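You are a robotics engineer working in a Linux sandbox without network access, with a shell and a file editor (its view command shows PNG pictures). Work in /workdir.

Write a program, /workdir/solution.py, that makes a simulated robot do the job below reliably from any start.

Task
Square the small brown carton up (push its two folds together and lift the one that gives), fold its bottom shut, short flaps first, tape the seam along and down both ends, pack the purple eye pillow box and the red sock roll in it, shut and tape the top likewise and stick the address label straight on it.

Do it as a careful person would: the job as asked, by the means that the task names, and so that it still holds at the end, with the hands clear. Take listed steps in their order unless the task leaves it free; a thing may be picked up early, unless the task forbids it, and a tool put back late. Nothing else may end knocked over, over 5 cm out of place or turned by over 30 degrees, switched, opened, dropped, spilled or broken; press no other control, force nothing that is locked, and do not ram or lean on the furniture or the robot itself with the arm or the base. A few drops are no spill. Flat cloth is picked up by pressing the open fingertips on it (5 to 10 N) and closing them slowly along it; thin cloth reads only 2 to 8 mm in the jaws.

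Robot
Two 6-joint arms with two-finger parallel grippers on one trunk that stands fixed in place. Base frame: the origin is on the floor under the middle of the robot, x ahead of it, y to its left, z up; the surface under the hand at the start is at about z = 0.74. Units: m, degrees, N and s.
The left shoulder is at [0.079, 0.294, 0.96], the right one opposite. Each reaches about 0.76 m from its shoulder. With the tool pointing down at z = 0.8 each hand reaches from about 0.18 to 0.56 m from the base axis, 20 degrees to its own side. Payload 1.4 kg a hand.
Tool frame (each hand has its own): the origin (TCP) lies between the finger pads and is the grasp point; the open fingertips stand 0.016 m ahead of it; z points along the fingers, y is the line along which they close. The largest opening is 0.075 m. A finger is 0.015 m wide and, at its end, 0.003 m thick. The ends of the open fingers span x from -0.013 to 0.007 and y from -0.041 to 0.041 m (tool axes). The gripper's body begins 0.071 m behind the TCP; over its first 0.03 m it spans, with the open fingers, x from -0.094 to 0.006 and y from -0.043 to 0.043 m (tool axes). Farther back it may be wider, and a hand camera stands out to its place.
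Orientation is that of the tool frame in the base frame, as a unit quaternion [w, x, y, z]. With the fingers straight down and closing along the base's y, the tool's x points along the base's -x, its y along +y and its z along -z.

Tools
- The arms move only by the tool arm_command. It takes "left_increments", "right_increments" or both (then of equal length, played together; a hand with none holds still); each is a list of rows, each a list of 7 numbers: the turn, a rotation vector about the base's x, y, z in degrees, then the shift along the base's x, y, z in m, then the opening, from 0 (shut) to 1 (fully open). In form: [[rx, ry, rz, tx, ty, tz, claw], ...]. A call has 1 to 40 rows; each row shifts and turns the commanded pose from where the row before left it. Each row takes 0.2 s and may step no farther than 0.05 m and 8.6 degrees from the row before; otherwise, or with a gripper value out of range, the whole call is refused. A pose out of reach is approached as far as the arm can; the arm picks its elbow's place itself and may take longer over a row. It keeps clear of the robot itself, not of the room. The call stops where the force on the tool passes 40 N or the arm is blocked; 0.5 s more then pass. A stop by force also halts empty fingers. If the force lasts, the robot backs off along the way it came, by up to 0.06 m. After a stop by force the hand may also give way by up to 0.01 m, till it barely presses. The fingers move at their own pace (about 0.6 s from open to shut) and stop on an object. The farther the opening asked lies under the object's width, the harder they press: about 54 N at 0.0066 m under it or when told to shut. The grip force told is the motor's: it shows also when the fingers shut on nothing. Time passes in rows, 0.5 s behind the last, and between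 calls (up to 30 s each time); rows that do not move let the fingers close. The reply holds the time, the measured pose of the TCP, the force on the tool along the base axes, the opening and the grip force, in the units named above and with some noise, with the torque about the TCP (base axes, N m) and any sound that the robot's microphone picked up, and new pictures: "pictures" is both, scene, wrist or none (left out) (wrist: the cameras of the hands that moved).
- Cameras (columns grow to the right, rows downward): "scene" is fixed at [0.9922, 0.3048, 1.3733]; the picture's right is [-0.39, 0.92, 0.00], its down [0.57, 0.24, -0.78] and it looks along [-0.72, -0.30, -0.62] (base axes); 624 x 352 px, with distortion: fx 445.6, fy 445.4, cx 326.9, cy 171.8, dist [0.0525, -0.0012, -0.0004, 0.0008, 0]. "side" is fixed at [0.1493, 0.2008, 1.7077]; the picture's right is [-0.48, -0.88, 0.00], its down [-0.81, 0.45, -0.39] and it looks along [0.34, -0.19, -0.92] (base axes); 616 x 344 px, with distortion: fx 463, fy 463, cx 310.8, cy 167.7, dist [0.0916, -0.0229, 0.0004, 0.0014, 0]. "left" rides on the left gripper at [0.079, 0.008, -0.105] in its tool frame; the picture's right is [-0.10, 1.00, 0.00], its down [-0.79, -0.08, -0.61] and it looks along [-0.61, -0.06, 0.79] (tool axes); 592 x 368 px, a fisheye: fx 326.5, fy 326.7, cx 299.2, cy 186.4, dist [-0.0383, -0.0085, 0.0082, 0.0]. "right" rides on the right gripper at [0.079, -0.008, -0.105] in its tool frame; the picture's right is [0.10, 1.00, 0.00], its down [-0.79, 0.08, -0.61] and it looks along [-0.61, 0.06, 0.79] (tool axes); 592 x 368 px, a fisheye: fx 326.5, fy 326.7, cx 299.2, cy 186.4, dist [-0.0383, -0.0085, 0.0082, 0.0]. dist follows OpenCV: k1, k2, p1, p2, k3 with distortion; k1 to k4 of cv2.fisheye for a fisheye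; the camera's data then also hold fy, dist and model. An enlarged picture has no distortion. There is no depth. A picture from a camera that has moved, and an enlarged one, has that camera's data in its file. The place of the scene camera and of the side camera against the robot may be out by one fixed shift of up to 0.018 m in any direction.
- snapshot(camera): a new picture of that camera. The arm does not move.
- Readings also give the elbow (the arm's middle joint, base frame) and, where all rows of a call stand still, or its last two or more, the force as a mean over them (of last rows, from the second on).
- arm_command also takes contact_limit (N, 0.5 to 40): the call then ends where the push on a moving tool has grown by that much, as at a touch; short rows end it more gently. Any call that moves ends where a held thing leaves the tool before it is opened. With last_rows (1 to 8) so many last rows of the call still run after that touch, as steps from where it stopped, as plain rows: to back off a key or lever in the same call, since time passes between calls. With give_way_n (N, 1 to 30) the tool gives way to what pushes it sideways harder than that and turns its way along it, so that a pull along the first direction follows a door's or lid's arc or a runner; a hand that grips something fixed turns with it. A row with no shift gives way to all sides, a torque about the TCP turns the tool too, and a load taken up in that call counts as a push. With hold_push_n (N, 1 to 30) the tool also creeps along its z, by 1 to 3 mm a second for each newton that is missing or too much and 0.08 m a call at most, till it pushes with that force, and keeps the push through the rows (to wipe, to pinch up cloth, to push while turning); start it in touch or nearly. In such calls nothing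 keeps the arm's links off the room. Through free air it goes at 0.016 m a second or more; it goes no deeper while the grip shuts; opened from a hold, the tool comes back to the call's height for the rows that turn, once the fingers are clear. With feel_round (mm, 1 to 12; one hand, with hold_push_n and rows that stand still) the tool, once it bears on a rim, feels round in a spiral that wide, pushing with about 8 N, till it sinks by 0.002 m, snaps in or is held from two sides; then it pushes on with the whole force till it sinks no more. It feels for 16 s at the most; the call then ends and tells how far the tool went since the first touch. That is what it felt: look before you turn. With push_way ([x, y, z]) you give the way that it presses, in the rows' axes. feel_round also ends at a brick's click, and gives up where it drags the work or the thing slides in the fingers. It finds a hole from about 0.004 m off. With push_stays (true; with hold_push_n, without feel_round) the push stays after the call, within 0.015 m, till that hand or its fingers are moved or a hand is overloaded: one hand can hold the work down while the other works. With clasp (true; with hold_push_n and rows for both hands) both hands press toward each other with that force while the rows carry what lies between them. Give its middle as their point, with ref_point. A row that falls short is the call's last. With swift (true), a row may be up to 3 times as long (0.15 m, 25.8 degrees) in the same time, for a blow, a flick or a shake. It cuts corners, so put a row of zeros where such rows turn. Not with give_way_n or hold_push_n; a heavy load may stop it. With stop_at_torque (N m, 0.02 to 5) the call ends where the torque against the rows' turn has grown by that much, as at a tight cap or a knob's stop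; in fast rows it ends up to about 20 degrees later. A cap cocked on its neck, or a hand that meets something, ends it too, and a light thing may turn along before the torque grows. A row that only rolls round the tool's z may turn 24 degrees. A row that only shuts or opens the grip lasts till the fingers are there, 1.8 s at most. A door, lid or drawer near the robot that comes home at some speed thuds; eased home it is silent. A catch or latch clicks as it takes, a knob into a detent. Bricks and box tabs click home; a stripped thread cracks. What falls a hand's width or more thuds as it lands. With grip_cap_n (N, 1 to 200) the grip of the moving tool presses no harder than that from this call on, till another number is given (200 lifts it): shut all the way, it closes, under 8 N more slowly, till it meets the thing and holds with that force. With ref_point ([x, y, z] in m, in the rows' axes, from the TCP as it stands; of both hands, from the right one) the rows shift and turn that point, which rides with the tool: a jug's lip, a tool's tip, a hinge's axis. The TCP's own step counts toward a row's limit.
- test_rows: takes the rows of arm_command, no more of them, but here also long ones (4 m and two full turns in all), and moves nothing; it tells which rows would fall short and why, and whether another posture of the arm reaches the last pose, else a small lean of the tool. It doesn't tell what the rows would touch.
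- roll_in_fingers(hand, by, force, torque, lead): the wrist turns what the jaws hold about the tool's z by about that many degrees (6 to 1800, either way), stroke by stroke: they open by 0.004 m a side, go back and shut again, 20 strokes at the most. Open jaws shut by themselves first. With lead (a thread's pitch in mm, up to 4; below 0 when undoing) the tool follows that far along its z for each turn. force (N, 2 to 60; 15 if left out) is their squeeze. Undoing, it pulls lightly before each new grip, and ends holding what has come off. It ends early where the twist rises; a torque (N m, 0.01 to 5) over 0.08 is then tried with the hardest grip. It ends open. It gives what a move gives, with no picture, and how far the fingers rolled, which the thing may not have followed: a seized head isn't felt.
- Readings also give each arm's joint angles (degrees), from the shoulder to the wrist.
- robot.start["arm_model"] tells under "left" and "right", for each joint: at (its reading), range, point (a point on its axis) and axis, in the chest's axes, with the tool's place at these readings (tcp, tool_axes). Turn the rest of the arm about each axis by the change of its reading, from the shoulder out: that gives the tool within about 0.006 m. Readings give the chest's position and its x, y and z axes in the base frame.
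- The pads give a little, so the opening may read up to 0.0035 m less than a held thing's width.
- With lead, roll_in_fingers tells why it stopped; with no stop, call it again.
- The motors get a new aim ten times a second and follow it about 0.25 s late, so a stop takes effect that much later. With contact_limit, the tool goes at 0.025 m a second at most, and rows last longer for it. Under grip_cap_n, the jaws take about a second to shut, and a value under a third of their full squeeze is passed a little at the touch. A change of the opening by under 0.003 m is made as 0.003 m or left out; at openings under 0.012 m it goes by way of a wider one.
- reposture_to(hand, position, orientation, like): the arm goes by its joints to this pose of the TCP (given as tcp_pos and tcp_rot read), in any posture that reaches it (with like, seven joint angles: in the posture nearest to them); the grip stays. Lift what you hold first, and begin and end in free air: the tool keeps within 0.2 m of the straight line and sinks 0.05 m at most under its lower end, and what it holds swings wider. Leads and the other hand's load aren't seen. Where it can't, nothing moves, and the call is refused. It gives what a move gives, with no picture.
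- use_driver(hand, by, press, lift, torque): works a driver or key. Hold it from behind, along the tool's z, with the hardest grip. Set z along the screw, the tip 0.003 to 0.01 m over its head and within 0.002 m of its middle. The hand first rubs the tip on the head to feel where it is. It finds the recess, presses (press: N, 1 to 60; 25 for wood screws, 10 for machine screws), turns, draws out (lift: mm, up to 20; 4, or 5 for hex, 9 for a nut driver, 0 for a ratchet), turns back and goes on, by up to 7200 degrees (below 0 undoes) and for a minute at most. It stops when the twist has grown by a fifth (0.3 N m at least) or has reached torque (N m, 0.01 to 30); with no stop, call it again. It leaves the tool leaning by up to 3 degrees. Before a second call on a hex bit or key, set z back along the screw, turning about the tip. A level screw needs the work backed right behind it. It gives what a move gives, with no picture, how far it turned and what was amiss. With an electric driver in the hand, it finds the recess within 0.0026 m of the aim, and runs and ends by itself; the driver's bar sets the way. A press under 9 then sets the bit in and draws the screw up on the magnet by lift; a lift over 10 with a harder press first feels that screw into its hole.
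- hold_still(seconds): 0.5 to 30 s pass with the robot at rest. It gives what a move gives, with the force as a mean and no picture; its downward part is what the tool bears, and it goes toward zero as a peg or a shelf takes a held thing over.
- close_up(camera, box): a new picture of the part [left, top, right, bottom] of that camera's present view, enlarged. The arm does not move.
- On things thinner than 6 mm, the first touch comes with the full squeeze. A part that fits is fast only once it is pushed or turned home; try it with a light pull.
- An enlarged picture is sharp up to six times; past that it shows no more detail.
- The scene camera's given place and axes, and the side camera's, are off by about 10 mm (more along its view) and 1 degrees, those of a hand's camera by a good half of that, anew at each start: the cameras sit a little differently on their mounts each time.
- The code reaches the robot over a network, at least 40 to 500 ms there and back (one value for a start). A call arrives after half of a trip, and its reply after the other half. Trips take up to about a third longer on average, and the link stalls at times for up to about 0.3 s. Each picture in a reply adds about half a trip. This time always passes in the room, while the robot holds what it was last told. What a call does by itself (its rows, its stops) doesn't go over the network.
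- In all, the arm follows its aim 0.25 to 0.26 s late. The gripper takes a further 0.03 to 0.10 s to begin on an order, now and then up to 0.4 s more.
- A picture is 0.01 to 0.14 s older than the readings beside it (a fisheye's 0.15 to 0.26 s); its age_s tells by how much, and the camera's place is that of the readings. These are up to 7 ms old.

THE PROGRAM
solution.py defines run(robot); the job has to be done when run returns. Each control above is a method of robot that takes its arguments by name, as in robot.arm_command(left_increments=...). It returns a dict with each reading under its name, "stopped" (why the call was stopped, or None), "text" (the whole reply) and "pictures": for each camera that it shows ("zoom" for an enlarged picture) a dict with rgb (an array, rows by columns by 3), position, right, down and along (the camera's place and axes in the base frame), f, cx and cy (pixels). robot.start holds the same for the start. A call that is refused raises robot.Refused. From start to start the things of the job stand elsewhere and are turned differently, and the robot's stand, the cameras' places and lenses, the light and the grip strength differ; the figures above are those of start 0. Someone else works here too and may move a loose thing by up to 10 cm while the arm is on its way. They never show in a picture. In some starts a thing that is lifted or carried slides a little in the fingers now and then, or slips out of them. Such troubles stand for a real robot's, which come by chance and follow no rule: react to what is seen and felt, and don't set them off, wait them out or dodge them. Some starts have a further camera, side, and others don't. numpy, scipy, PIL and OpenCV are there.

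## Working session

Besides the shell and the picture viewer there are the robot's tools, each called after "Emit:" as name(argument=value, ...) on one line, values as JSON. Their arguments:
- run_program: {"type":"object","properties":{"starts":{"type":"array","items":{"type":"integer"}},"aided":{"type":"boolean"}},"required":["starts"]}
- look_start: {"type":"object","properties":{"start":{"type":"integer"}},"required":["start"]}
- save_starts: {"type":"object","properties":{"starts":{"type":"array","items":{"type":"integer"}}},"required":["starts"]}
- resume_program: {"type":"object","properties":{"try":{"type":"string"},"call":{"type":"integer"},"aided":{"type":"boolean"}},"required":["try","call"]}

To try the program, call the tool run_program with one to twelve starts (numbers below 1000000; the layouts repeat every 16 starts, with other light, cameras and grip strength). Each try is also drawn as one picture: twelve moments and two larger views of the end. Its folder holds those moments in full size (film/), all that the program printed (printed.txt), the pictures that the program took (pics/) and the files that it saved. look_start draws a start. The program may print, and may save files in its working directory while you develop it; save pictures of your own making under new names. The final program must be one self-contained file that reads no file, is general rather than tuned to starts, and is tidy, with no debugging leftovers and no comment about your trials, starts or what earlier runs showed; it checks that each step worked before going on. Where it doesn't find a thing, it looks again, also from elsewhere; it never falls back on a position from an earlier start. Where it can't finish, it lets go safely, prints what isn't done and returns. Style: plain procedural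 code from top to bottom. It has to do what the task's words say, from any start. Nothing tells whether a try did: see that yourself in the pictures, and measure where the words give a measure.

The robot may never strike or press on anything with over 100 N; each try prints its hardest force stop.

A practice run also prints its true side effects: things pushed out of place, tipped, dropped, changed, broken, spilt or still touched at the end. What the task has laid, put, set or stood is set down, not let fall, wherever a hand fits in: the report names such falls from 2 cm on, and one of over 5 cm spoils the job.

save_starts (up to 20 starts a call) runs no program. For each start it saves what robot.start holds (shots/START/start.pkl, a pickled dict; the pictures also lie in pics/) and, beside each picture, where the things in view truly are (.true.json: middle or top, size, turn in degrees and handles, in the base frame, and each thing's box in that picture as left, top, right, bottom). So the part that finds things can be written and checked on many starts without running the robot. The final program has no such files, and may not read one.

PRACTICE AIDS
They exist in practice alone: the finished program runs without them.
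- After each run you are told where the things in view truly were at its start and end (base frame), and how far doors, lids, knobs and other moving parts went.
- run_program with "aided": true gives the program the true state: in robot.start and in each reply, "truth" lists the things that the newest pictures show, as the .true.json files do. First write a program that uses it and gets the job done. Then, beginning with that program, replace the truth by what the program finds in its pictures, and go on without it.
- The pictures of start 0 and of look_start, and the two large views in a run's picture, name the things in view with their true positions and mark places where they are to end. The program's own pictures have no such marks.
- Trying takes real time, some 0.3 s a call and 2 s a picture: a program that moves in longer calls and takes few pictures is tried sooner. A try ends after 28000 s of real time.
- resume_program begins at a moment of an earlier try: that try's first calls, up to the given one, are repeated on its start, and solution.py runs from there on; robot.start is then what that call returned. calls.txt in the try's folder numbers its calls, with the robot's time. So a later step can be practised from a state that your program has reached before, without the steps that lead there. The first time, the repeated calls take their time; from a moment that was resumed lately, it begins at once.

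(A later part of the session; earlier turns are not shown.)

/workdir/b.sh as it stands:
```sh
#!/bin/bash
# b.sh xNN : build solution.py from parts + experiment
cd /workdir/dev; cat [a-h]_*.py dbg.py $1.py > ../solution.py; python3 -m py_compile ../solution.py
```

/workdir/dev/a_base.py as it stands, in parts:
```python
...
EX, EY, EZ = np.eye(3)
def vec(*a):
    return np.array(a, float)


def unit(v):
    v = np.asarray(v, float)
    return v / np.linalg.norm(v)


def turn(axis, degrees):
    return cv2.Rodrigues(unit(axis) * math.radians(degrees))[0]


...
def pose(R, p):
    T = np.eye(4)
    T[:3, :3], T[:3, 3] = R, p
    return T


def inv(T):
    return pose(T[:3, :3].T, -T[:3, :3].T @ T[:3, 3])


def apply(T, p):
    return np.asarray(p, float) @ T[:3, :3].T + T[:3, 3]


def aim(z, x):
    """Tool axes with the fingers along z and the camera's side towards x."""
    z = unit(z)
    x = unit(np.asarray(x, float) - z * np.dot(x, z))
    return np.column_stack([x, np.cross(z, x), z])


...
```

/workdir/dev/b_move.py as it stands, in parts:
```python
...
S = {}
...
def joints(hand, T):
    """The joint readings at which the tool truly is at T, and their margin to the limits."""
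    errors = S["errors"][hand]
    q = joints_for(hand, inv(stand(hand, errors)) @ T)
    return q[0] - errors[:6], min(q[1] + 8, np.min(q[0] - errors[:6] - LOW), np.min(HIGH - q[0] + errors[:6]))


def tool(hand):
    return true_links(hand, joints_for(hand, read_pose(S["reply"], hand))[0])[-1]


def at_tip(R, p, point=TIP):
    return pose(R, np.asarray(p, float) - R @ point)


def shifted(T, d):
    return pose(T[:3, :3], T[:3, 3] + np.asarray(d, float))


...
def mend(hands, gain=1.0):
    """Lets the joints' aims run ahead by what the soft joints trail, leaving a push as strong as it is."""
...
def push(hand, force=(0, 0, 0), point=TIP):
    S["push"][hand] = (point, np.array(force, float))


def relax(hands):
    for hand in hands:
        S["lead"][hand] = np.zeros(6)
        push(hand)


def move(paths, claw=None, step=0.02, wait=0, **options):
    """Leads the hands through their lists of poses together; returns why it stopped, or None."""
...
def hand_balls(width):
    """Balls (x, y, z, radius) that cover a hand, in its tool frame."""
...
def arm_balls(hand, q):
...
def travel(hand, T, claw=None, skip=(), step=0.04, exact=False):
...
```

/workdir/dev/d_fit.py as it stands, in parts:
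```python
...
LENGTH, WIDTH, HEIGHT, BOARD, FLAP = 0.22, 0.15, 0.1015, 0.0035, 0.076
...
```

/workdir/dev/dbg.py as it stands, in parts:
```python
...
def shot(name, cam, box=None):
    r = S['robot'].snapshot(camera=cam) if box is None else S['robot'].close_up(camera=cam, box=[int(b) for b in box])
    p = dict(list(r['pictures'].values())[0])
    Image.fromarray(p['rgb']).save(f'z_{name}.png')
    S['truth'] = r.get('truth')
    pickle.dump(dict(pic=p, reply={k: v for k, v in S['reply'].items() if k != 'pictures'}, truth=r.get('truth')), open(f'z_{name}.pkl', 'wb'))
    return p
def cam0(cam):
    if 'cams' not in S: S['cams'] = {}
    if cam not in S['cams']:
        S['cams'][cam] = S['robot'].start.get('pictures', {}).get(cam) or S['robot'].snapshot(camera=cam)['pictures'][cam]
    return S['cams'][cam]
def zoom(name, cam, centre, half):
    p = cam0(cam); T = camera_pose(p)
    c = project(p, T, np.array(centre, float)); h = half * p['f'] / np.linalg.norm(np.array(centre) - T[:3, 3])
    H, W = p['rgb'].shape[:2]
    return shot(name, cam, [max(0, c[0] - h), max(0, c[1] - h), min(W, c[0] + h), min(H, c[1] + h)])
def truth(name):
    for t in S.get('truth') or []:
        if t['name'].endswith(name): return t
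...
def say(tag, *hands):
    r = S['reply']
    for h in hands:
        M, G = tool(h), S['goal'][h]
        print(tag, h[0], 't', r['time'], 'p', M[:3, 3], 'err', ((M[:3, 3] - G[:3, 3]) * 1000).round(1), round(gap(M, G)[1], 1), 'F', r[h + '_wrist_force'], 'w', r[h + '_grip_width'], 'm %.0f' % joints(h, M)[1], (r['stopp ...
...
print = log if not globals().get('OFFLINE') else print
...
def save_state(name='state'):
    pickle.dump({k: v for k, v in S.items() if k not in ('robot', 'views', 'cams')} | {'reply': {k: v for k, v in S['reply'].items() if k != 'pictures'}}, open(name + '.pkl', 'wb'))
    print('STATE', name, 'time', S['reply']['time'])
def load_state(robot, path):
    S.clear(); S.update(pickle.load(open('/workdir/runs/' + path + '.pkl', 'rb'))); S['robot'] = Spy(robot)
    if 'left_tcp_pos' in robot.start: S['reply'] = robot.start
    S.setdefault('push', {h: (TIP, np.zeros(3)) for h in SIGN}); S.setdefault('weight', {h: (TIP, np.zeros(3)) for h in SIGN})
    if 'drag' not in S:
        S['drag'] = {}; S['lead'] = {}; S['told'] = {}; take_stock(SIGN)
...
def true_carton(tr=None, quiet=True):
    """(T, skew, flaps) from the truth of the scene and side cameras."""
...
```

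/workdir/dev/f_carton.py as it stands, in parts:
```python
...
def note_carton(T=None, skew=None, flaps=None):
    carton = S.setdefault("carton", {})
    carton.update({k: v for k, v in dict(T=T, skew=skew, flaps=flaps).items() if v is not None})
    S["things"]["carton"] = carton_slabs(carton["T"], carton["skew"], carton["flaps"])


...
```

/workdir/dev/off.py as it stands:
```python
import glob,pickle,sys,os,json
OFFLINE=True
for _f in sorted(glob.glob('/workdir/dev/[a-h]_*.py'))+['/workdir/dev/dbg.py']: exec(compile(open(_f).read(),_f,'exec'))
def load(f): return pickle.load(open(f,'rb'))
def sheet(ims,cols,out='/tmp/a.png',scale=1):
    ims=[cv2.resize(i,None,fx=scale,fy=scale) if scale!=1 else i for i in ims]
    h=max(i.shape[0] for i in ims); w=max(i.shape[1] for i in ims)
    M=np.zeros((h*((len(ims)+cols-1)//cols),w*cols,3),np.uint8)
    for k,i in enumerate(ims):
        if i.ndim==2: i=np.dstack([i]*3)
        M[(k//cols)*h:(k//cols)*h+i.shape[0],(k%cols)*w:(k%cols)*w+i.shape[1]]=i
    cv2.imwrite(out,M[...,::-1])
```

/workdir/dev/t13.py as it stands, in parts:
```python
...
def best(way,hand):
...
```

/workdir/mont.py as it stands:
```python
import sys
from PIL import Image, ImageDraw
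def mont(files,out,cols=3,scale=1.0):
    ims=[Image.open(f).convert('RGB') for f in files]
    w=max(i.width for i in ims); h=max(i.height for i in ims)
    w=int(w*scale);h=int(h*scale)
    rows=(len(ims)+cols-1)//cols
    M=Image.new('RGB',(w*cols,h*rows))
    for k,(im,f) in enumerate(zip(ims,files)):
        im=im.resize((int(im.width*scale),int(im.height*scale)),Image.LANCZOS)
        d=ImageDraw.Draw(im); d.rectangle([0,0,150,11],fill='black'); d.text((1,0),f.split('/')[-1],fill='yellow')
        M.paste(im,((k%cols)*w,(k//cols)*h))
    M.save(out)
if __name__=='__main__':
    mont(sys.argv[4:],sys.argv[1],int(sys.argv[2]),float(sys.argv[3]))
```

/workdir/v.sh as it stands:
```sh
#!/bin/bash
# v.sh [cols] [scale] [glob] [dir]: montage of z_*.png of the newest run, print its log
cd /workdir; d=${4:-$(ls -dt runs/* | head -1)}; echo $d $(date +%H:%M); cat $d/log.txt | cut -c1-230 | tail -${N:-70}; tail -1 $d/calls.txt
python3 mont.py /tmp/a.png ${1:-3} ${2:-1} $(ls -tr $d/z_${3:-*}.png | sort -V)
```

```bash
cd /workdir && ./v.sh 3 0.7
```

```text
runs/052_start0 23:40
left l t 326.5 p [0.3817 0.0021 0.9294] err [ 1.1 -0.7 -0.5] 0.2 F [0.7, -0.8, 18.0] w 0.0445 m 34 
6 (-0.145, -0.045, -50) roller [-148.   -2.  -42.] g -50 F [ 8.  6. -3.] C [ 0.  0. -0.] [90. 90.] slip [-0. -1. -1.] [0. 0. 0. 0. 0. 0.]
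9 (-0.145, -0.045, -50) roller [-146.   -2.  -43.] g -50 F [ 8.  4. -5.] C [ 0.  0. -0.] [90. 90.] slip [-3.  0. -1.] [ 0.3  0.8 -1.3  2.3 -0.5 -1.2]
12 (-0.145, -0.045, -50) roller [-145.    1.  -45.] g -50 F [ 7.  5. -4.] C [ 0.  0. -0.] [90. 90.] slip [-2.  0. -1.] [ 0.3  1.1 -1.5  2.9 -0.8 -1.7]
15 (-0.128, -0.045, -50) roller [-129.    0.  -52.] g -50 F [-8. -4. -5.] C [ 0.  0. -0.] [90. 90.] slip [-2.  1. -2.] [ 0.3  0.9 -1.3  2.7 -0.6 -1.5]
  ! 16 334.7 heard: rip
18 (-0.128, -0.045, -50) roller [-126.    0.  -51.] g -51 F [-13.  -5.  -6.] C [ 0.  0. -0.] [90. 90.] slip [-4.  1. -2.] [ 0.3  0.9 -1.3  2.7 -0.6 -1.5]
21 (-0.128, -0.045, -50) roller [-124.    2.  -44.] g -51 F [-14.  -6.  -6.] C [0. 0. 0.] [90. 90.] slip [-6.  2. -2.] [ 0.4 -0.2 -0.9  2.9 -0.4 -1.9]
  ! 23 338.2 heard: rip
25 (-0.128, -0.033, -50) roller [-124.    2.  -38.] g -51 F [-7. -0. -8.] C [0. 0. 0.] [90. 90.] slip [-6.  2. -2.] [ 0.6 -0.4 -0.8  2.9  0.  -2.2]
28 (-0.128, -0.021, -50) roller [-124.    1.  -20.] g -50 F [-6.  1. -7.] C [0. 0. 0.] [90. 90.] slip [-6.  2. -2.] [ 0.7 -0.7 -0.8  2.1 -0.1 -1.8]
  ! 29 341.5 heard: rip
31 (-0.128, -0.01, -50) roller [-123.    0.  -11.] g -51 F [-2.  3. -8.] C [ 0. -0.  0.] [90. 90.] slip [-6.  1. -2.] [ 0.8 -0.8 -0.2  0.6 -0.3 -1.3]
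  ! 32 343.6 heard: rip
34 (-0.128, -0.003, -45) roller [-116.    1.   10.] g -45 F [-7. -4. -2.] C [ 0.  0. -0.] [90. 90.] slip [-3. -0. -1.] [ 0.8 -1.2 -0.1  0.5 -0.3 -1.6]
38 (-0.122, 0.014, -30) roller [-124.   -1.    8.] g -28 F [-8. -7. -3.] C [ 0.  0. -0.] [90. 90.] slip [-3.  1. -1.] [ 1.  -1.8  2.4 -0.4  1.3 -2.3]
41 (-0.1, 0.016, -10) roller [-103.   -4.   19.] g -9 F [-3. -4. -2.] C [ 0.  0. -0.] [90. 90.] slip [-2. -0. -0.] [ 0.6 -0.3 -0.3  1.8  0.4 -1.3]
45 (-0.1, 0.011, -10) roller [-102.   -0.   13.] g -9 F [-2. -2. -0.] C [ 0.  0. -0.] [90. 90.] slip [-1.  1.  1.] [ 0.5 -0.  -0.7  3.   0.2 -1.4]
48 (-0.1, 0.011, -10) roller [-101.    2.    9.] g -10 F [-3.  1.  2.] C [ 0.  0. -0.] [90. 90.] slip [-2.  1.  2.] [ 0.5 -0.  -0.7  3.   0.2 -1.4]
51 (-0.1, 0.011, -10) roller [-101.    3.    8.] g -10 F [-3. -2.  6.] C [ 0.  0. -0.] [90. 90.] slip [-2.  0.  4.] [ 0.4  0.3 -0.6  2.3 -0.2 -0.8]
55 (-0.088, 0.011, -10) roller [-94.   0.   8.] g -10 F [-4. -3.  6.] C [ 0.  0. -0.] [90. 90.] slip [-2.  1.  2.] [ 0.3  0.5 -0.4  1.3 -0.5 -0.2]
  ! 56 360.3 heard: rip
58 (-0.076, 0.011, -10) roller [-77.  -2.   8.] g -10 F [-4. -3.  6.] C [ 0.  0. -0.] [90. 90.] slip [-2.  0.  3.] [ 0.8  0.3 -0.1  1.3 -0.4  0. ]
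  ! 59 362.0 heard: rip
61 (-0.064, 0.011, -10) roller [-65.   0.   8.] g -10 F [-3. -3.  5.] C [ 0.  0. -0.] [90. 90.] slip [-2.  0.  3.] [ 0.7  0.2 -0.1  1.6 -0.8 -0.1]
  ! 62 363.6 heard: rip
64 (-0.052, 0.011, -10) roller [-51.   1.   8.] g -10 F [-4. -3.  6.] C [ 0.  0. -0.] [90. 90.] slip [-2.  0.  3.] [ 0.9  0.2 -0.2  1.8 -0.7 -0.3]
STATE state time 363.6
346 364.7 s close_up
```

View /tmp/a.png

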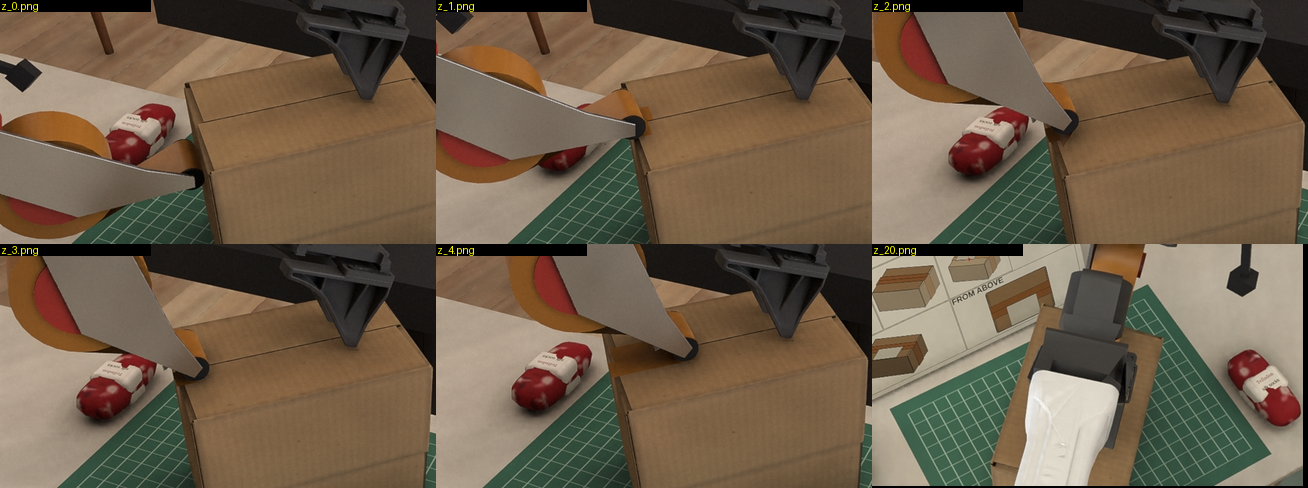

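```bash
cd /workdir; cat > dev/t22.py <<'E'
from off import *
S.update(load('/workdir/runs/052_start0/state.pkl')); H=S['H']
ROLLER=vec(0.141,-0.0495,0)
def gun_at(p,f,g):
    f=unit(f); u=-EZ*math.cos(math.radians(g))-f*math.sin(math.radians(g)); w=np.cross(EZ,f); R=np.column_stack([u,np.cross(w,u),w])
    return pose(R,np.array(p)-R@ROLLER)
balls=[(0.0355+0.03*math.cos(a),0.009+0.03*math.sin(a),0,0.033) for a in np.arange(6)*math.pi/3]+[(0.1,-0.025,0,0.03),(0.141,-0.0495,0.012,0.016),(0.141,-0.0495,-0.012,0.016)]+[(u,-0.0165,0,0.02) for u in np.arange(-0.14,-0.02,0.025)]
S['load']['right']=np.array([np.r_[apply(inv(H),b[:3]),b[3]] for b in balls])
def apart(p,q): return (np.linalg.norm(p[:,None,:3]-q[None,:,:3],axis=2)-p[:,None,3]-q[None,:,3]).min()
for ztop in (0.918,0.845):
 for yaw,x,y in ((45,0.43,-0.03),(30,0.43,-0.03),(20,0.43,-0.03),(45,0.49,-0.03),(30,0.49,-0.03),(45,0.43,0.05),(30,0.43,0.05),(45,0.49,0.05)):
  f=turn(EZ,yaw)@EY; top=vec(x,y,ztop); w=np.cross(EZ,f)
  path=[(-0.124,-0.05,-50),(-0.124,0,-45),(-0.1,0.01,-10),(-0.04,0.01,-10),(0.04,0.01,0),(0.108,0.01,30),(0.124,0,55),(0.124,-0.065,55),(0.124,-0.065,35)]
  Q=[joints('right',gun_at(top+f*s+EZ*z,f,g)@H) for s,z,g in path]
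  B=[arm_balls('right',q) for q,_ in Q]
  S['claw']['left']=0; best=[]
  for s in (-0.04,0,0.04):
   for az in range(-90,1,15):
    for lean in (20,30,40,50):
     for roll in range(0,360,30):
      d=turn(EZ,az)@EX; z=d*math.sin(math.radians(lean))-EZ*math.cos(math.radians(lean))
      T=at_tip(turn(z,roll)@aim(z,EZ),top+f*s-w*0.055); q,m=joints('left',T)
      if m<8: continue
      L=arm_balls('left',q); hb=L[:26]
      if (hb[:,2]-hb[:,3])[hand_balls(0)[:26,2]<-0.015].min()<ztop+0.004: continue
      best.append((round(min(apart(L,b) for b in B[3:]),3),s,az,lean,roll,round(m)))
  best.sort(reverse=True)
  print(ztop,yaw,x,y,[round(m) for _,m in Q],best[:1],[b for b in best if b[3]<=30][:1])
E
cd dev && python3 t22.py
```

```text
Traceback (most recent call last):
  File "/workdir/dev/t22.py", line 25, in <module>
    if (hb[:,2]-hb[:,3])[hand_balls(0)[:26,2]<-0.015].min()<ztop+0.004: continue
       ~~~~~~~~~~~~~~~~~^^^^^^^^^^^^^^^^^^^^^^^^^^^^^
IndexError: boolean index did not match indexed array along axis 0; size of axis is 26 but size of corresponding boolean axis is 22
```

```bash
cd /workdir/dev && sed -i 's/L\[:26\]/L[:22]/; s/\[:26,2\]/[:22,2]/' t22.py && time python3 t22.py
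```

```text
0.918 45 0.43 -0.03 [26, 28, 49, 57, 65, 55, 35, 35, 48] [(np.float64(0.013), 0.04, -75, 50, 150, 49)] [(np.float64(-0.007), 0.04, -60, 30, 150, 43)]
0.918 30 0.43 -0.03 [35, 37, 65, 63, 66, 40, 25, 25, 35] [(np.float64(-0.019), 0.04, -75, 30, 30, 19)] [(np.float64(-0.019), 0.04, -75, 30, 30, 19)]
0.918 20 0.43 -0.03 [42, 44, 60, 59, 63, 32, 19, 19, 28] [(np.float64(-0.039), 0.04, -45, 50, 90, 42)] [(np.float64(-0.043), 0.04, -30, 30, 90, 29)]
0.918 45 0.49 -0.03 [26, 20, 49, 55, 73, 63, 43, 43, 57] [(np.float64(0.013), 0.04, -75, 50, 150, 47)] [(np.float64(-0.016), 0.04, -90, 30, 0, 9)]
0.918 30 0.49 -0.03 [37, 39, 64, 72, 75, 47, 32, 32, 42] [(np.float64(-0.027), 0.04, -60, 40, 60, 33)] [(np.float64(-0.029), 0.04, -75, 30, 30, 21)]
0.918 45 0.43 0.05 [34, 36, 60, 68, 76, 51, 34, 34, 46] [(np.float64(-0.019), 0.04, -60, 50, 150, 52)] [(np.float64(-0.025), 0.04, -60, 30, 30, 13)]
0.918 30 0.43 0.05 [45, 48, 71, 70, 67, 37, 12, 24, 33] [(np.float64(-0.045), 0.04, -30, 50, 270, 29)] [(np.float64(-0.05), 0.04, -15, 30, 90, 23)]
0.918 45 0.49 0.05 [32, 26, 50, 60, 67, 58, 41, 41, 53] [(np.float64(-0.013), 0.04, -60, 30, 30, 14)] [(np.float64(-0.013), 0.04, -60, 30, 30, 14)]
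0.845 45 0.43 -0.03 [26, 28, 49, 57, 50, 54, 35, 35, 48] [(np.float64(0.014), 0.04, -90, 50, 150, 41)] [(np.float64(0.001), 0.04, -75, 30, 150, 50)]
0.845 30 0.43 -0.03 [35, 37, 53, 49, 51, 40, 25, 25, 35] [(np.float64(-0.015), 0.04, -90, 50, 120, 40)] [(np.float64(-0.016), 0.04, -75, 30, 30, 19)]
0.845 20 0.43 -0.03 [28, 44, 45, 45, 53, 32, 19, 19, 28] [(np.float64(-0.032), 0.04, -60, 40, 60, 30)] [(np.float64(-0.035), 0.04, -45, 30, 120, 62)]
0.845 45 0.49 -0.03 [27, 29, 49, 55, 62, 59, 43, 36, 47] [(np.float64(0.013), 0.04, -75, 50, 150, 47)] [(np.float64(0.011), 0.04, -90, 30, 0, 8)]
0.845 30 0.49 -0.03 [37, 39, 64, 62, 61, 47, 32, 31, 42] [(np.float64(-0.021), 0.04, -75, 40, 60, 50)] [(np.float64(-0.024), 0.04, -75, 30, 30, 21)]
0.845 45 0.43 0.05 [34, 36, 60, 65, 61, 51, 34, 34, 46] [(np.float64(-0.014), 0.04, -60, 50, 150, 53)] [(np.float64(-0.016), 0.04, -60, 30, 30, 13)]
0.845 30 0.43 0.05 [33, 47, 57, 56, 64, 37, 24, 24, 33] [(np.float64(-0.041), 0.04, -15, 40, 240, 55)] [(np.float64(-0.041), 0.04, -15, 30, 300, 15)]
0.845 45 0.49 0.05 [34, 36, 58, 65, 72, 58, 41, 41, 53] [(np.float64(0.003), 0.04, -75, 50, 150, 43)] [(np.float64(-0.009), 0.04, -60, 30, 150, 50)]
real	0m6.427s
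user	0m6.531s
sys	0m0.055s
```

```bash
cd /workdir/dev && sed -i 's/for yaw,x,y in .*/for yaw,x,y in [(a,x,y) for x in (0.43,0.49) for y in (-0.09,-0.03,0.03) for a in (50,57,65)]:/; s/round(min(apart(L,b) for b in B\[3:\]),3)/int(1000*min(apart(L,b) for b in B[3:]))/' t22.py && time python3 t22.py
```

```text
0.918 50 0.43 -0.09 [18, 19, 37, 42, 61, 52, 39, 38, 38] [(34, 0, -90, 50, 120, 40)] [(20, 0.04, -90, 30, 120, 22)]
0.918 57 0.43 -0.09 [-13, -19, 32, 36, 52, 48, 37, 28, 31] [(38, 0, -90, 50, 90, 43)] [(19, 0.04, -90, 30, 120, 24)]
0.918 65 0.43 -0.09 [-62, -66, 26, 29, 42, 44, 28, 18, 25] [(38, 0, -90, 50, 90, 43)] [(23, 0, -90, 30, 90, 17)]
0.918 50 0.43 -0.03 [23, 25, 45, 51, 66, 60, 39, 39, 50] [(18, 0.04, -75, 50, 150, 49)] [(-1, 0.04, -75, 30, 120, 36)]
0.918 57 0.43 -0.03 [16, 6, 39, 44, 62, 56, 44, 41, 42] [(38, 0, -90, 50, 90, 40)] [(19, 0.04, -90, 30, 120, 26)]
0.918 65 0.43 -0.03 [-42, -48, 32, 36, 51, 51, 39, 30, 34] [(38, 0, -90, 50, 90, 40)] [(23, 0, -90, 30, 90, 21)]
0.918 50 0.43 0.03 [29, 31, 52, 59, 73, 57, 38, 38, 51] [(3, 0.04, -60, 50, 150, 54)] [(-12, 0.04, -60, 30, 150, 44)]
0.918 57 0.43 0.03 [22, 14, 46, 52, 70, 65, 44, 44, 55] [(16, 0.04, -75, 50, 150, 45)] [(9, 0.04, -90, 30, 0, 15)]
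0.918 65 0.43 0.03 [-37, -42, 39, 44, 60, 60, 51, 43, 46] [(38, 0, -90, 50, 90, 35)] [(23, 0, -90, 30, 90, 21)]
0.918 50 0.49 -0.09 [-29, -35, 37, 42, 58, 57, 48, 39, 42] [(23, 0.04, -90, 50, 90, 30)] [(1, 0.04, -75, 30, 120, 9)]
0.918 57 0.49 -0.09 [-69, -74, 30, 36, 49, 52, 38, 29, 35] [(32, 0, -75, 50, 120, 38)] [(17, 0.04, -75, 30, 120, 18)]
0.918 65 0.49 -0.09 [-118, -121, -12, 29, 40, 48, 30, 19, 29] [(38, 0, -90, 50, 90, 8)] [(20, 0.04, -75, 30, 120, 25)]
0.918 50 0.49 -0.03 [-15, -21, 44, 49, 67, 67, 48, 47, 54] [(18, 0.04, -75, 50, 150, 47)] [(3, 0.04, -90, 30, 0, 8)]
0.918 57 0.49 -0.03 [-55, -60, 31, 42, 58, 61, 51, 42, 46] [(34, 0, -90, 50, 90, 14)] [(15, 0.04, -75, 30, 120, 26)]
0.918 65 0.49 -0.03 [-101, -105, -9, 35, 48, 56, 40, 31, 38] [(38, 0, -90, 50, 90, 21)] [(22, 0.04, -90, 30, 90, 14)]
0.918 50 0.49 0.03 [-9, -16, 43, 57, 70, 65, 46, 46, 59] [(3, 0.04, -60, 50, 150, 53)] [(-14, 0.04, -60, 30, 150, 36)]
0.918 57 0.49 0.03 [-50, -55, 27, 48, 65, 72, 53, 47, 59] [(11, 0.04, -75, 50, 150, 44)] [(0, 0.04, -90, 30, 0, 17)]
0.918 65 0.49 0.03 [-96, -100, -14, 35, 55, 65, 53, 42, 50] [(38, 0, -90, 50, 90, 20)] [(22, 0.04, -90, 30, 90, 15)]
0.845 50 0.43 -0.09 [18, 19, 37, 43, 46, 37, 37, 25, 28] [(34, 0, -90, 50, 120, 44)] [(20, 0.04, -90, 30, 120, 38)]
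0.845 57 0.43 -0.09 [8, 13, 32, 36, 48, 32, 27, 19, 20] [(38, 0, -90, 50, 90, 43)] [(19, 0.04, -90, 30, 120, 40)]
0.845 65 0.43 -0.09 [-51, -46, 26, 29, 42, 28, 17, 11, 13] [(38, 0, -90, 50, 90, 43)] [(23, 0, -90, 30, 90, 34)]
0.845 50 0.43 -0.03 [23, 25, 45, 51, 51, 49, 39, 32, 41] [(22, 0.04, -90, 50, 150, 41)] [(8, 0.04, -90, 30, 120, 39)]
0.845 57 0.43 -0.03 [19, 21, 39, 44, 52, 42, 41, 25, 33] [(38, 0, -90, 50, 90, 40)] [(19, 0.04, -90, 30, 120, 41)]
0.845 65 0.43 -0.03 [-33, -29, 33, 37, 52, 36, 29, 18, 24] [(38, 0, -90, 50, 90, 40)] [(23, 0, -90, 30, 90, 36)]
0.845 50 0.43 0.03 [29, 31, 53, 59, 58, 57, 38, 38, 49] [(4, 0.04, -75, 50, 150, 45)] [(-3, 0.04, -60, 30, 150, 59)]
0.845 57 0.43 0.03 [25, 26, 46, 52, 59, 54, 44, 33, 45] [(21, 0.04, -75, 50, 150, 45)] [(10, 0.04, -90, 30, 0, 15)]
0.845 65 0.43 0.03 [-29, -25, 39, 44, 60, 47, 41, 25, 37] [(38, 0, -90, 50, 90, 38)] [(23, 0, -90, 30, 90, 36)]
0.845 50 0.49 -0.09 [-20, -17, 37, 42, 58, 43, 39, 23, 33] [(26, 0, -90, 50, 90, 11)] [(4, 0.04, -75, 30, 120, 31)]
0.845 57 0.49 -0.09 [-60, -56, 32, 36, 49, 38, 29, 17, 25] [(38, 0, -90, 50, 90, 19)] [(19, 0.04, -90, 30, 120, 13)]
0.845 65 0.49 -0.09 [-108, -103, 26, 29, 40, 33, 18, 11, 18] [(38, 0, -90, 50, 90, 25)] [(22, 0.04, -90, 30, 90, 25)]
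0.845 50 0.49 -0.03 [-7, 6, 44, 49, 63, 54, 45, 31, 44] [(20, 0.04, -90, 50, 150, 40)] [(10, 0.04, -90, 30, 0, 8)]
0.845 57 0.49 -0.03 [-47, -43, 38, 43, 58, 47, 40, 24, 37] [(35, 0, -90, 50, 90, 29)] [(19, 0.04, -90, 30, 120, 27)]
0.845 65 0.49 -0.03 [-93, -88, 32, 35, 48, 41, 30, 17, 29] [(38, 0, -90, 50, 90, 34)] [(22, 0.04, -90, 30, 90, 31)]
0.845 50 0.49 0.03 [9, 14, 51, 57, 70, 65, 46, 39, 49] [(18, 0.04, -75, 50, 150, 44)] [(9, 0.04, -90, 30, 0, 17)]
0.845 57 0.49 0.03 [-43, -39, 44, 49, 65, 59, 45, 32, 45] [(22, 0.04, -75, 50, 120, 43)] [(10, 0.04, -75, 30, 120, 42)]
0.845 65 0.49 0.03 [-89, -84, 30, 41, 55, 52, 40, 24, 41] [(38, 0, -90, 50, 90, 34)] [(23, 0, -90, 30, 90, 19)]
real	0m13.673s
user	0m13.782s
sys	0m0.024s
```

```bash
cd /workdir && cat > dev/x28.py <<'E'
ROLLER=vec(0.141,-0.0495,0)
def gun_at(p,f,g):
    f=unit(f); u=-EZ*math.cos(math.radians(g))-f*math.sin(math.radians(g)); w=np.cross(EZ,f); R=np.column_stack([u,np.cross(w,u),w])
    return pose(R,np.array(p)-R@ROLLER)
def run(robot):
    load_state(robot,'052_start0/state'); cam0('scene'); cam0('side'); H=S['H']; R='right'; pr=apply(inv(H),ROLLER)
    T=S['carton']['T']; f=T[:3,0]*np.sign(T[1,0]); top=T[:3,3]+EZ*(HEIGHT/2+BOARD/2); w=np.cross(EZ,f); n=[0]; A=np.c_[f,w,EZ]
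    balls=[(0.0355+0.03*math.cos(a),0.009+0.03*math.sin(a),0,0.033) for a in np.arange(6)*math.pi/3]+[(0.1,-0.025,0,0.03),(0.141,-0.0495,0.012,0.016),(0.141,-0.0495,-0.012,0.016)]+[(u,-0.0165,0,0.02) for u in np.arange(-0.14,-0.02,0.025)]
    S['load']['right']=np.array([np.r_[apply(inv(H),b[:3]),b[3]] for b in balls])
    def go(s,z,g,F=(0,0,0),pic=False,step=0.006,gain=0.8):
        mend([R],gain); push(R,A@F,pr)
        move({R:gun_at(top+f*s+EZ*z,f,g)@H},step=step)
        G=tool(R)@inv(H); r=apply(G,ROLLER)-top; c=true_carton(); t=truth('tape gun')
        print(S['robot'].n,(round(s,3),round(z,3),g),'roller',(r@A*1000).round(0),'g',round(math.degrees(math.atan2(-G[:3,0]@f,-G[2,0]))),'F',(np.array(S['reply']['right_wrist_force'])@A).round(0),'C',((c['T'][:3,3]-T[:3,3])@A*1000).round(0),c['flaps'][[0,2]].round(0),'slip',t and ((t['centre']-G[:3,3])@A*1000).round(0),S['lead'][R].round(1))
        if pic: zoom(n[0],'scene',top+f*(s*0.6)+EZ*0.01,0.14); n[0]+=1
    push('left'); move({'left':S['goal']['left']}); relax(['left']); move({'left':shifted(S['goal']['left'],0.04*EZ-0.02*w)})
    d=turn(EZ,-75)@EX; z=d*math.sin(math.radians(50))-EZ*math.cos(math.radians(50))
    P=at_tip(turn(z,150)@aim(z,EZ),top+f*0.04-w*0.058+0.002*EZ)
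    note_carton(flaps=[90]*4+[0]*4)
    travel('left',shifted(P,0.025*EZ),0.0,exact=True); move({'left':P},step=0.008); push('left',-6*EZ); move({'left':P}); mend(['left'],0.8); push('left',-12*EZ); move({'left':P}); say('left','left')
    for s,g in zip(np.arange(-0.04,0.105,0.018),(-10,-10,-5,0,5,10,18,26,34)): go(s,0.008,g,(0,0,-8),s>0.1)
    save_state('end')
    go(0.113,0.009,42,(0,0,-3)); go(0.127,0.008,52); go(0.129,-0.008,56,pic=1); go(0.125,-0.012,56,(-4,0,0)); go(0.124,-0.012,56,(-7,0,0))
    for z in (-0.025,-0.038,-0.05,-0.062): go(0.124,z,56,(-7,0,0))
    save_state('down')
    go(0.124,-0.062,48,(-7,0,0),1); go(0.124,-0.062,41,(-7,0,0)); go(0.126,-0.062,35,(-7,0,0),1); go(0.128,-0.062,30,(-7,0,0),1)
    go(0.135,-0.062,30); go(0.16,-0.03,30,pic=1,step=0.012); go(0.16,0.05,10,pic=1,step=0.012)
    save_state()
E
./b.sh x28
```

```text
(no output)
```

Emit:
resume_program(try="052_start0", call=346, aided=true)

```text
start 0: the program ran to its end; ended at 434 s after 93 calls; force stops 0; side effects: mail carton back bottom is still touched; mail gun is still touched; picture: runs/053_start0/film.png
truly, at the start (base frame, m): small brown carton middle [0.44, 0.015, 0.742], turned -90.0 degrees; purple eye pillow box middle [0.338, 0.28, 0.758], turned -84.0 degrees; small brown carton inside top [0.395, 0.015, 0.818], turned -90.0 degrees; red sock roll middle [0.37, -0.32, 0.76], turned -86.0 degrees; address label middle [0.52, 0.305, 0.815], turned -90.0 degrees; small brown carton back bottom flap middle [0.351, -0.135, 0.751], turned to 0.0 degrees (shut 90.0, open 0.0); small brown carton back wall middle [0.44, -0.135, 0.751], turned to 178.0 degrees (shut 90.0, open 0.0); small brown carton front bottom flap middle [0.351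, 0.015, 0.742], turned to 0.0 degrees (shut 90.0, open 0.0); small brown carton left bottom flap middle [0.355, 0.05, 0.748], turned to 0.0 degrees (shut 90.0, open 0.0); small brown carton left wall middle [0.44, 0.05, 0.748], turned to 2.0 degrees (shut 90.0, open 0.0); label feeder middle [0.546, 0.305, 0.777], turned -90.0 degrees; small brown carton back top flap middle [0.529, -0.135, 0.751], turned to 0.0 degrees (shut 90.0, open 0.0); small brown carton right top flap middle [0.525, -0.17, 0.744], turned to -0.0 degrees (shut 90.0, open 0.0); small brown carton left top flap middle [0.525, 0.05, 0.748], turned to 0.0 degrees (shut 90.0, open 0.0); small brown carton front top flap middle [0.529, 0.015, 0.742], turned to 0.0 degrees (shut 90.0, open 0.0); red tape gun middle [0.459, -0.448, 0.769], turned 5.0 degrees
truly, at the end (base frame, m): small brown carton middle [0.388, -0.113, 0.866], turned -40.0 degrees; purple eye pillow box middle [0.338, 0.28, 0.758], turned -84.0 degrees; small brown carton inside top [0.437, -0.055, 0.911], turned -40.0 degrees; red sock roll middle [0.37, -0.32, 0.76], turned -86.0 degrees; address label middle [0.52, 0.305, 0.815], turned -90.0 degrees; red tape gun middle [0.311, 0.053, 1.099], turned -107.0 degrees; small brown carton left bottom flap middle [0.382, -0.01, 0.913], turned to 90.0 degrees (shut 90.0, open 0.0); small brown carton back bottom flap middle [0.467, -0.029, 0.917], turned to 90.3 degrees (shut 90.0, open 0.0); small brown carton back wall middle [0.491, 0.001, 0.866], turned to 92.4 degrees (shut 90.0, open 0.0); small brown carton left wall middle [0.354, 0.016, 0.866], turned to 87.6 degrees (shut 90.0, open 0.0); small brown carton front bottom flap middle [0.413, -0.084, 0.917], turned to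 90.2 degrees (shut 90.0, open 0.0); small brown carton right bottom flap middle [0.497, -0.103, 0.913], turned to 90.0 degrees (shut 90.0, open 0.0); small brown carton left top flap middle [0.355, 0.015, 0.782], turned to 1.2 degrees (shut 90.0, open 0.0); small brown carton back top flap middle [0.492, 0.002, 0.778], turned to -2.7 degrees (shut 90.0, open 0.0); small brown carton right wall middle [0.525, -0.128, 0.866], turned to 87.6 degrees (shut 90.0, open 0.0); small brown carton right top flap middle [0.525, -0.128, 0.782], turned to 0.0 degrees (shut 90.0, open 0.0)
truly, parts that move: small brown carton back bottom flap turns from 90 (shut) to 0 (open) degrees: 0 at the start, 0 to 90.3 on the way, 90.3 at the end; small brown carton back wall turns from 90 (shut) to 0 (open) degrees: 178 at the start, 92.4 to 178 on the way, 92.4 at the end; small brown carton front bottom flap turns from 90 (shut) to 0 (open) degrees: 0 at the start, 0 to 90.3 on the way, 90.2 at the end; small brown carton left bottom flap turns from 90 (shut) to 0 (open) degrees: 0 at the start, 0 to 90.2 on the way, 90 at the end; small brown carton left wall turns from 90 (shut) to 0 (open) degrees: 2 at the start, 2 to 87.6 on the way, 87.6 at the end; small brown carton back top flap turns from 90 (shut) to 0 (open) degrees: 0 at the start, -2.8 to 2.5 on the way, -2.7 at the end; small brown carton right top flap turns from 90 (shut) to 0 (open) degrees: -0 at the start, -0 to -0 on the way, 0 at the end; small brown carton left top flap turns from 90 (shut) to 0 (open) degrees: 0 at the start, 0 to 1.3 on the way, 1.2 at the end
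```

```bash
cd /workdir && ./v.sh 3 0.7
```

```text
runs/053_start0 23:46
left l t 376.3 p [0.4305 0.048  0.9273] err [-1.5  1.8 -2. ] 0.8 F [-2.1, -0.7, 13.6] w 0.0 m 49 
14 (np.float64(-0.04), 0.008, -10) roller [-40.   0.   7.] g -10 F [-3. -3.  6.] C [ 0.  0. -0.] [90. 90.] slip [-2.  1.  4.] [ 0.8  0.6 -0.8  2.2 -0.7 -0.5]
  ! 15 379.4 heard: rip
17 (np.float64(-0.022), 0.008, -10) roller [-21.   0.   7.] g -10 F [-3. -1.  4.] C [ 0.  0. -0.] [90. 90.] slip [-1.  0.  4.] [ 0.8  0.7 -1.   2.4 -0.5 -0.3]
  ! 18 381.9 heard: rip
20 (np.float64(-0.004), 0.008, -5) roller [-7.  1.  7.] g -5 F [-3. -2.  4.] C [ 0.  0. -0.] [90. 90.] slip [-1. -0.  4.] [ 0.9  0.6 -1.   2.4 -0.2 -0.5]
  ! 21 384.3 heard: rip
23 (np.float64(0.014), 0.008, 0) roller [13.  1.  8.] g 0 F [-4. -4.  7.] C [ 0.  0. -0.] [90. 90.] slip [-3. -0.  4.] [ 1.1  0.7 -0.9  2.2 -0.2 -0.2]
  ! 24 386.7 heard: rip
26 (np.float64(0.032), 0.008, 5) roller [30.  1.  7.] g 5 F [-2. -4.  6.] C [ 0.  0. -0.] [90. 90.] slip [-2.  0.  5.] [ 0.8  1.  -1.1  2.1 -0.7  0.1]
  ! 27 389.1 heard: rip
29 (np.float64(0.05), 0.008, 10) roller [50.  1.  7.] g 10 F [-1. -4.  4.] C [ 0.  0. -0.] [90. 90.] slip [-2.  0.  5.] [ 1.1  1.  -1.1  1.9 -0.2  0.5]
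  ! 30 392.0 heard: rip
32 (np.float64(0.068), 0.008, 18) roller [68.  2.  7.] g 18 F [-2.  1.  5.] C [ 0.  0. -0.] [90. 90.] slip [-2. -0.  6.] [ 0.8  1.1 -1.   1.7 -0.7  0.6]
  ! 33 394.9 heard: rip
35 (np.float64(0.086), 0.008, 26) roller [83. -0.  7.] g 26 F [-3.  3.  3.] C [ 0.  0. -0.] [90. 90.] slip [-2. -0.  6.] [ 0.6  1.4 -1.4  1.8 -0.7  0.9]
  ! 36 397.7 heard: rip
38 (np.float64(0.104), 0.008, 34) roller [102.   1.   7.] g 35 F [-4.  4.  2.] C [ 0. -0. -0.] [90. 90.] slip [-2. -0.  5.] [ 0.8  1.5 -1.6  2.  -0.6  1.1]
STATE end time 397.7
  ! 40 400.5 heard: rip
42 (0.113, 0.009, 42) roller [127.   2.  -9.] g 40 F [-3.  4. -5.] C [ 0.  0. -0.] [90. 90.] slip [1. 0. 2.] [ 0.6  1.4 -1.7  2.  -0.9  1.6]
45 (0.127, 0.008, 52) roller [126.  -2.  -1.] g 52 F [-4.  3. -4.] C [ 0.  0. -0.] [90. 90.] slip [ 1. -0.  2.] [ 0.4  1.4  0.6 -2.2  1.1 -0.4]
48 (0.129, -0.008, 56) roller [130.   0. -10.] g 56 F [-2.  1. -3.] C [ 0.  0. -0.] [90. 90.] slip [ 1. -1.  2.] [ 0.2  1.2 -1.9  2.1  0.9  0.8]
52 (0.125, -0.012, 56) roller [118.   4.  -5.] g 58 F [ 5.  0. -4.] C [ 0. -0. -0.] [90. 90.] slip [ 6. -1.  2.] [ 0.2  1.2 -2.2  2.3  1.1  0.7]
55 (0.124, -0.012, 56) roller [90. 14. -8.] g 61 F [ 4. -1. -5.] C [-28.  -4.  -0.] [90. 90.] slip [ 5. -0.  3.] [-0.5  0.3 -0.8  1.5 -0.8  1.7]
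58 (0.124, -0.025, 56) roller [ 90.   6. -11.] g 58 F [ 8. -1. -1.] C [-28.  -4.  -0.] [90. 90.] slip [ 5. -0.  2.] [-2.1 -2.8  2.5 -1.6 -5.1  2.8]
61 (0.124, -0.038, 56) roller [ 90.  -3. -13.] g 57 F [8. 3. 5.] C [-27.  -6.   0.] [90. 90.] slip [6. 2. 5.] [-3.  -2.8  4.  -2.8 -7.4  3.8]
64 (0.124, -0.05, 56) roller [ 91. -13. -16.] g 58 F [8. 3. 9.] C [-28.  -6.  -0.] [90. 90.] slip [6. 4. 7.] [-3.6 -1.7  4.8 -1.6 -8.7  6.3]
67 (0.124, -0.062, 56) roller [ 94. -19. -21.] g 58 F [ 8.  2. 15.] C [-27.  -6.  -0.] [90. 90.] slip [ 6.  4. 10.] [-3.9 -0.2  5.4  0.9 -8.6 10. ]
STATE down time 416.1
70 (0.124, -0.062, 48) roller [ 94. -19. -22.] g 52 F [12.  2. 14.] C [-28.  -6.  -0.] [90. 90.] slip [ 6.  4. 13.] [-3.9  1.3  6.   3.7 -7.9 10. ]
74 (0.124, -0.062, 41) roller [ 94. -26. -20.] g 42 F [10.  3. 17.] C [-28.  -6.  -0.] [90. 90.] slip [ 5.  5. 14.] [-4.6  2.1  6.   7.2 -7.4 10. ]
77 (0.126, -0.062, 35) roller [ 93. -28. -20.] g 36 F [ 8.  1. 18.] C [-27.  -6.  -0.] [90. 90.] slip [ 5.  5. 17.] [-4.8  3.4  6.  11.9 -7.4 10. ]
81 (0.128, -0.062, 30) roller [ 92. -29. -23.] g 30 F [ 6.  1. 19.] C [-27.  -6.  -0.] [90. 90.] slip [ 4.  7. 22.] [-5.1  4.2  6.  14.  -8.1 10. ]
85 (0.135, -0.062, 30) roller [110. -39. -24.] g 29 F [-2.  3. 16.] C [-27.  -6.  -0.] [90. 90.] slip [-3.  9. 20.] [-5.3  4.5  6.  14.  -9.6 10. ]
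  ! 86 429.4 heard: snap
88 (0.16, -0.03, 30) roller [ 141.   90. -138.] g 34 F [ 4. -4. -3.] C [-26.   5.  -0.] [90. 90.] slip [6. 8. 8.] [-0.9  6.   4.9 14.  -5.1 10. ]
92 (0.16, 0.05, 10) roller [164.  18.  27.] g 9 F [-0.  0. -7.] C [-26.   4.  -0.] [90. 90.] slip [3. 9. 7.] [-0.3  0.9  0.2  5.3 -1.2  2.8]
STATE state time 433.0
439 433.6 s close_up
```

View /tmp/a.png

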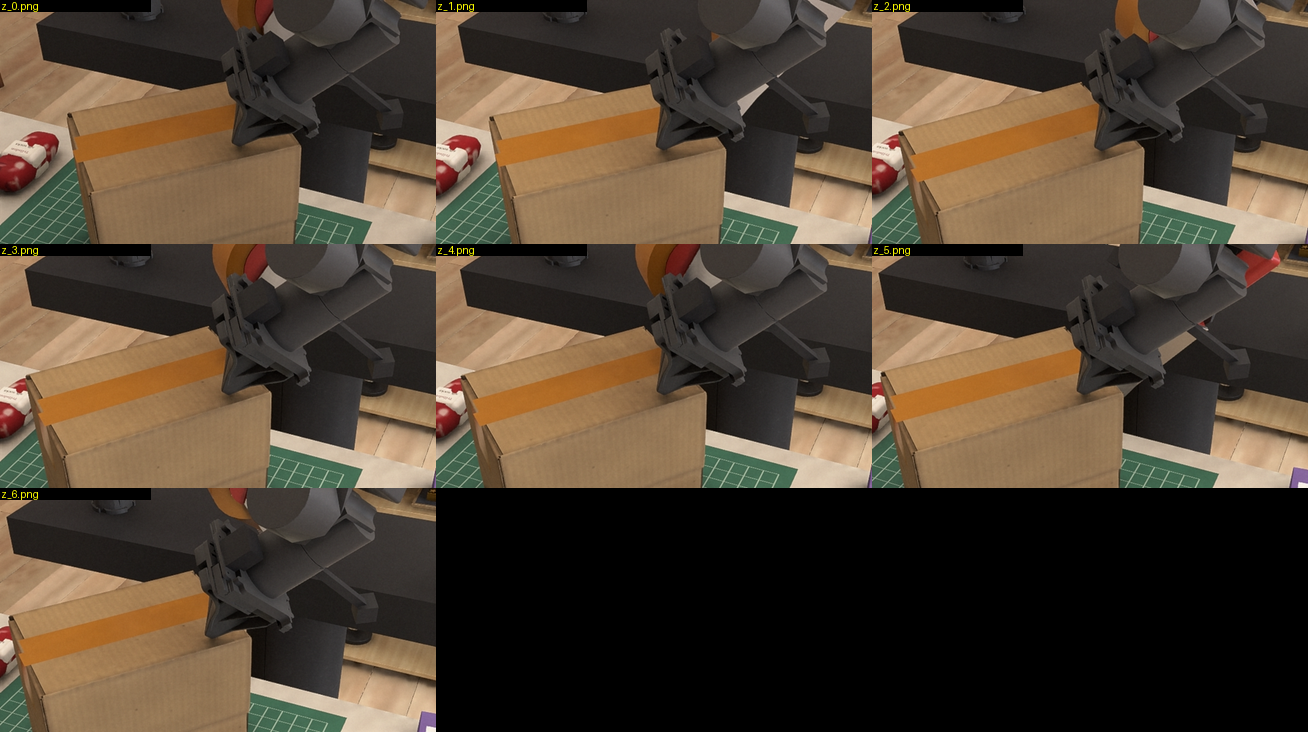

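```bash
cd /workdir && ls runs/053_start0/film; python3 mont.py /tmp/a.png 3 0.7 $(ls runs/053_start0/film/* | tail -6)
```

```text
00_325s.png
01_365s.png
02_380s.png
03_387s.png
04_395s.png
05_401s.png
06_408s.png
07_411s.png
08_416s.png
09_423s.png
10_427s.png
11_434s.png
```

View /tmp/a.png

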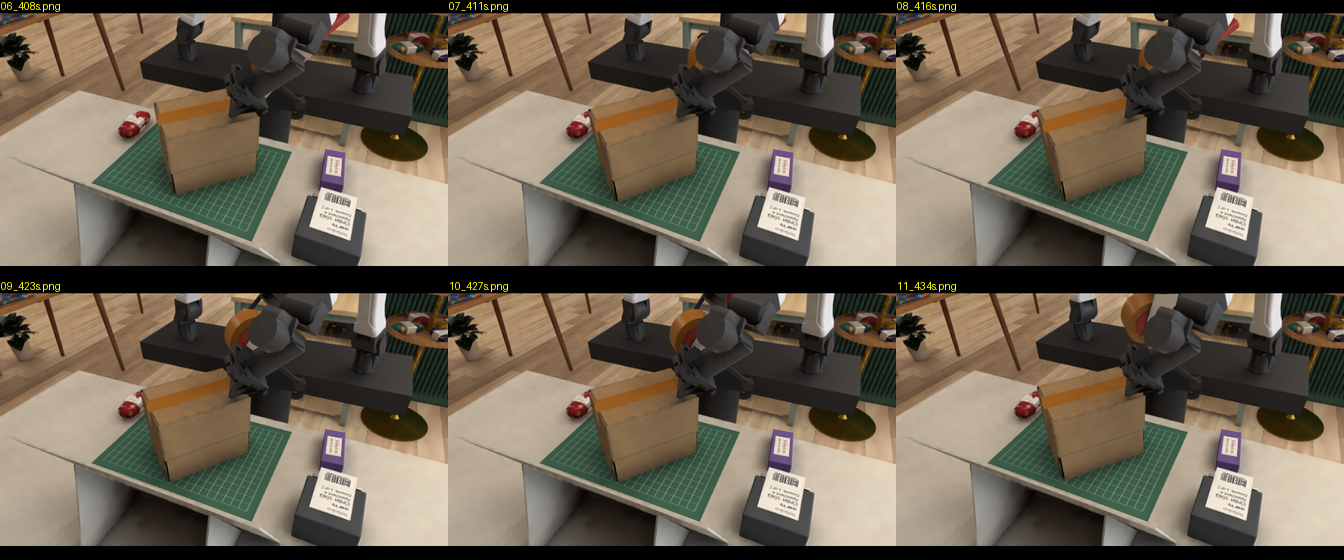

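```bash
cd /workdir && grep -n " 397.7 s" runs/053_start0/calls.txt | head -3; python3 - <<'E'
s=open('dev/x28.py').read()
head=s[:s.index("    push('left'); move")].replace("052_start0/state","053_start0/end").replace("zoom(n[0],'scene',top+f*(s*0.6)+EZ*0.01,0.14)","shot(n[0],'left')")
open('dev/x29.py','w').write(head+'''    go(0.104,0.008,42,(0,0,-3),1); go(0.106,0.014,52); go(0.13,0.012,58); go(0.132,-0.01,60,pic=1);  go(0.132,-0.03,60,pic=1); go(0.132,-0.05,60,pic=1); go(0.126,-0.05,60,pic=1); go(0.124,-0.05,60,(-3,0,0),1)
    zoom(20,'side',top+f*0.1,0.15)
    save_state()
''')
E
./b.sh x29
```

```text
382:382 397.7 s arm_command
```

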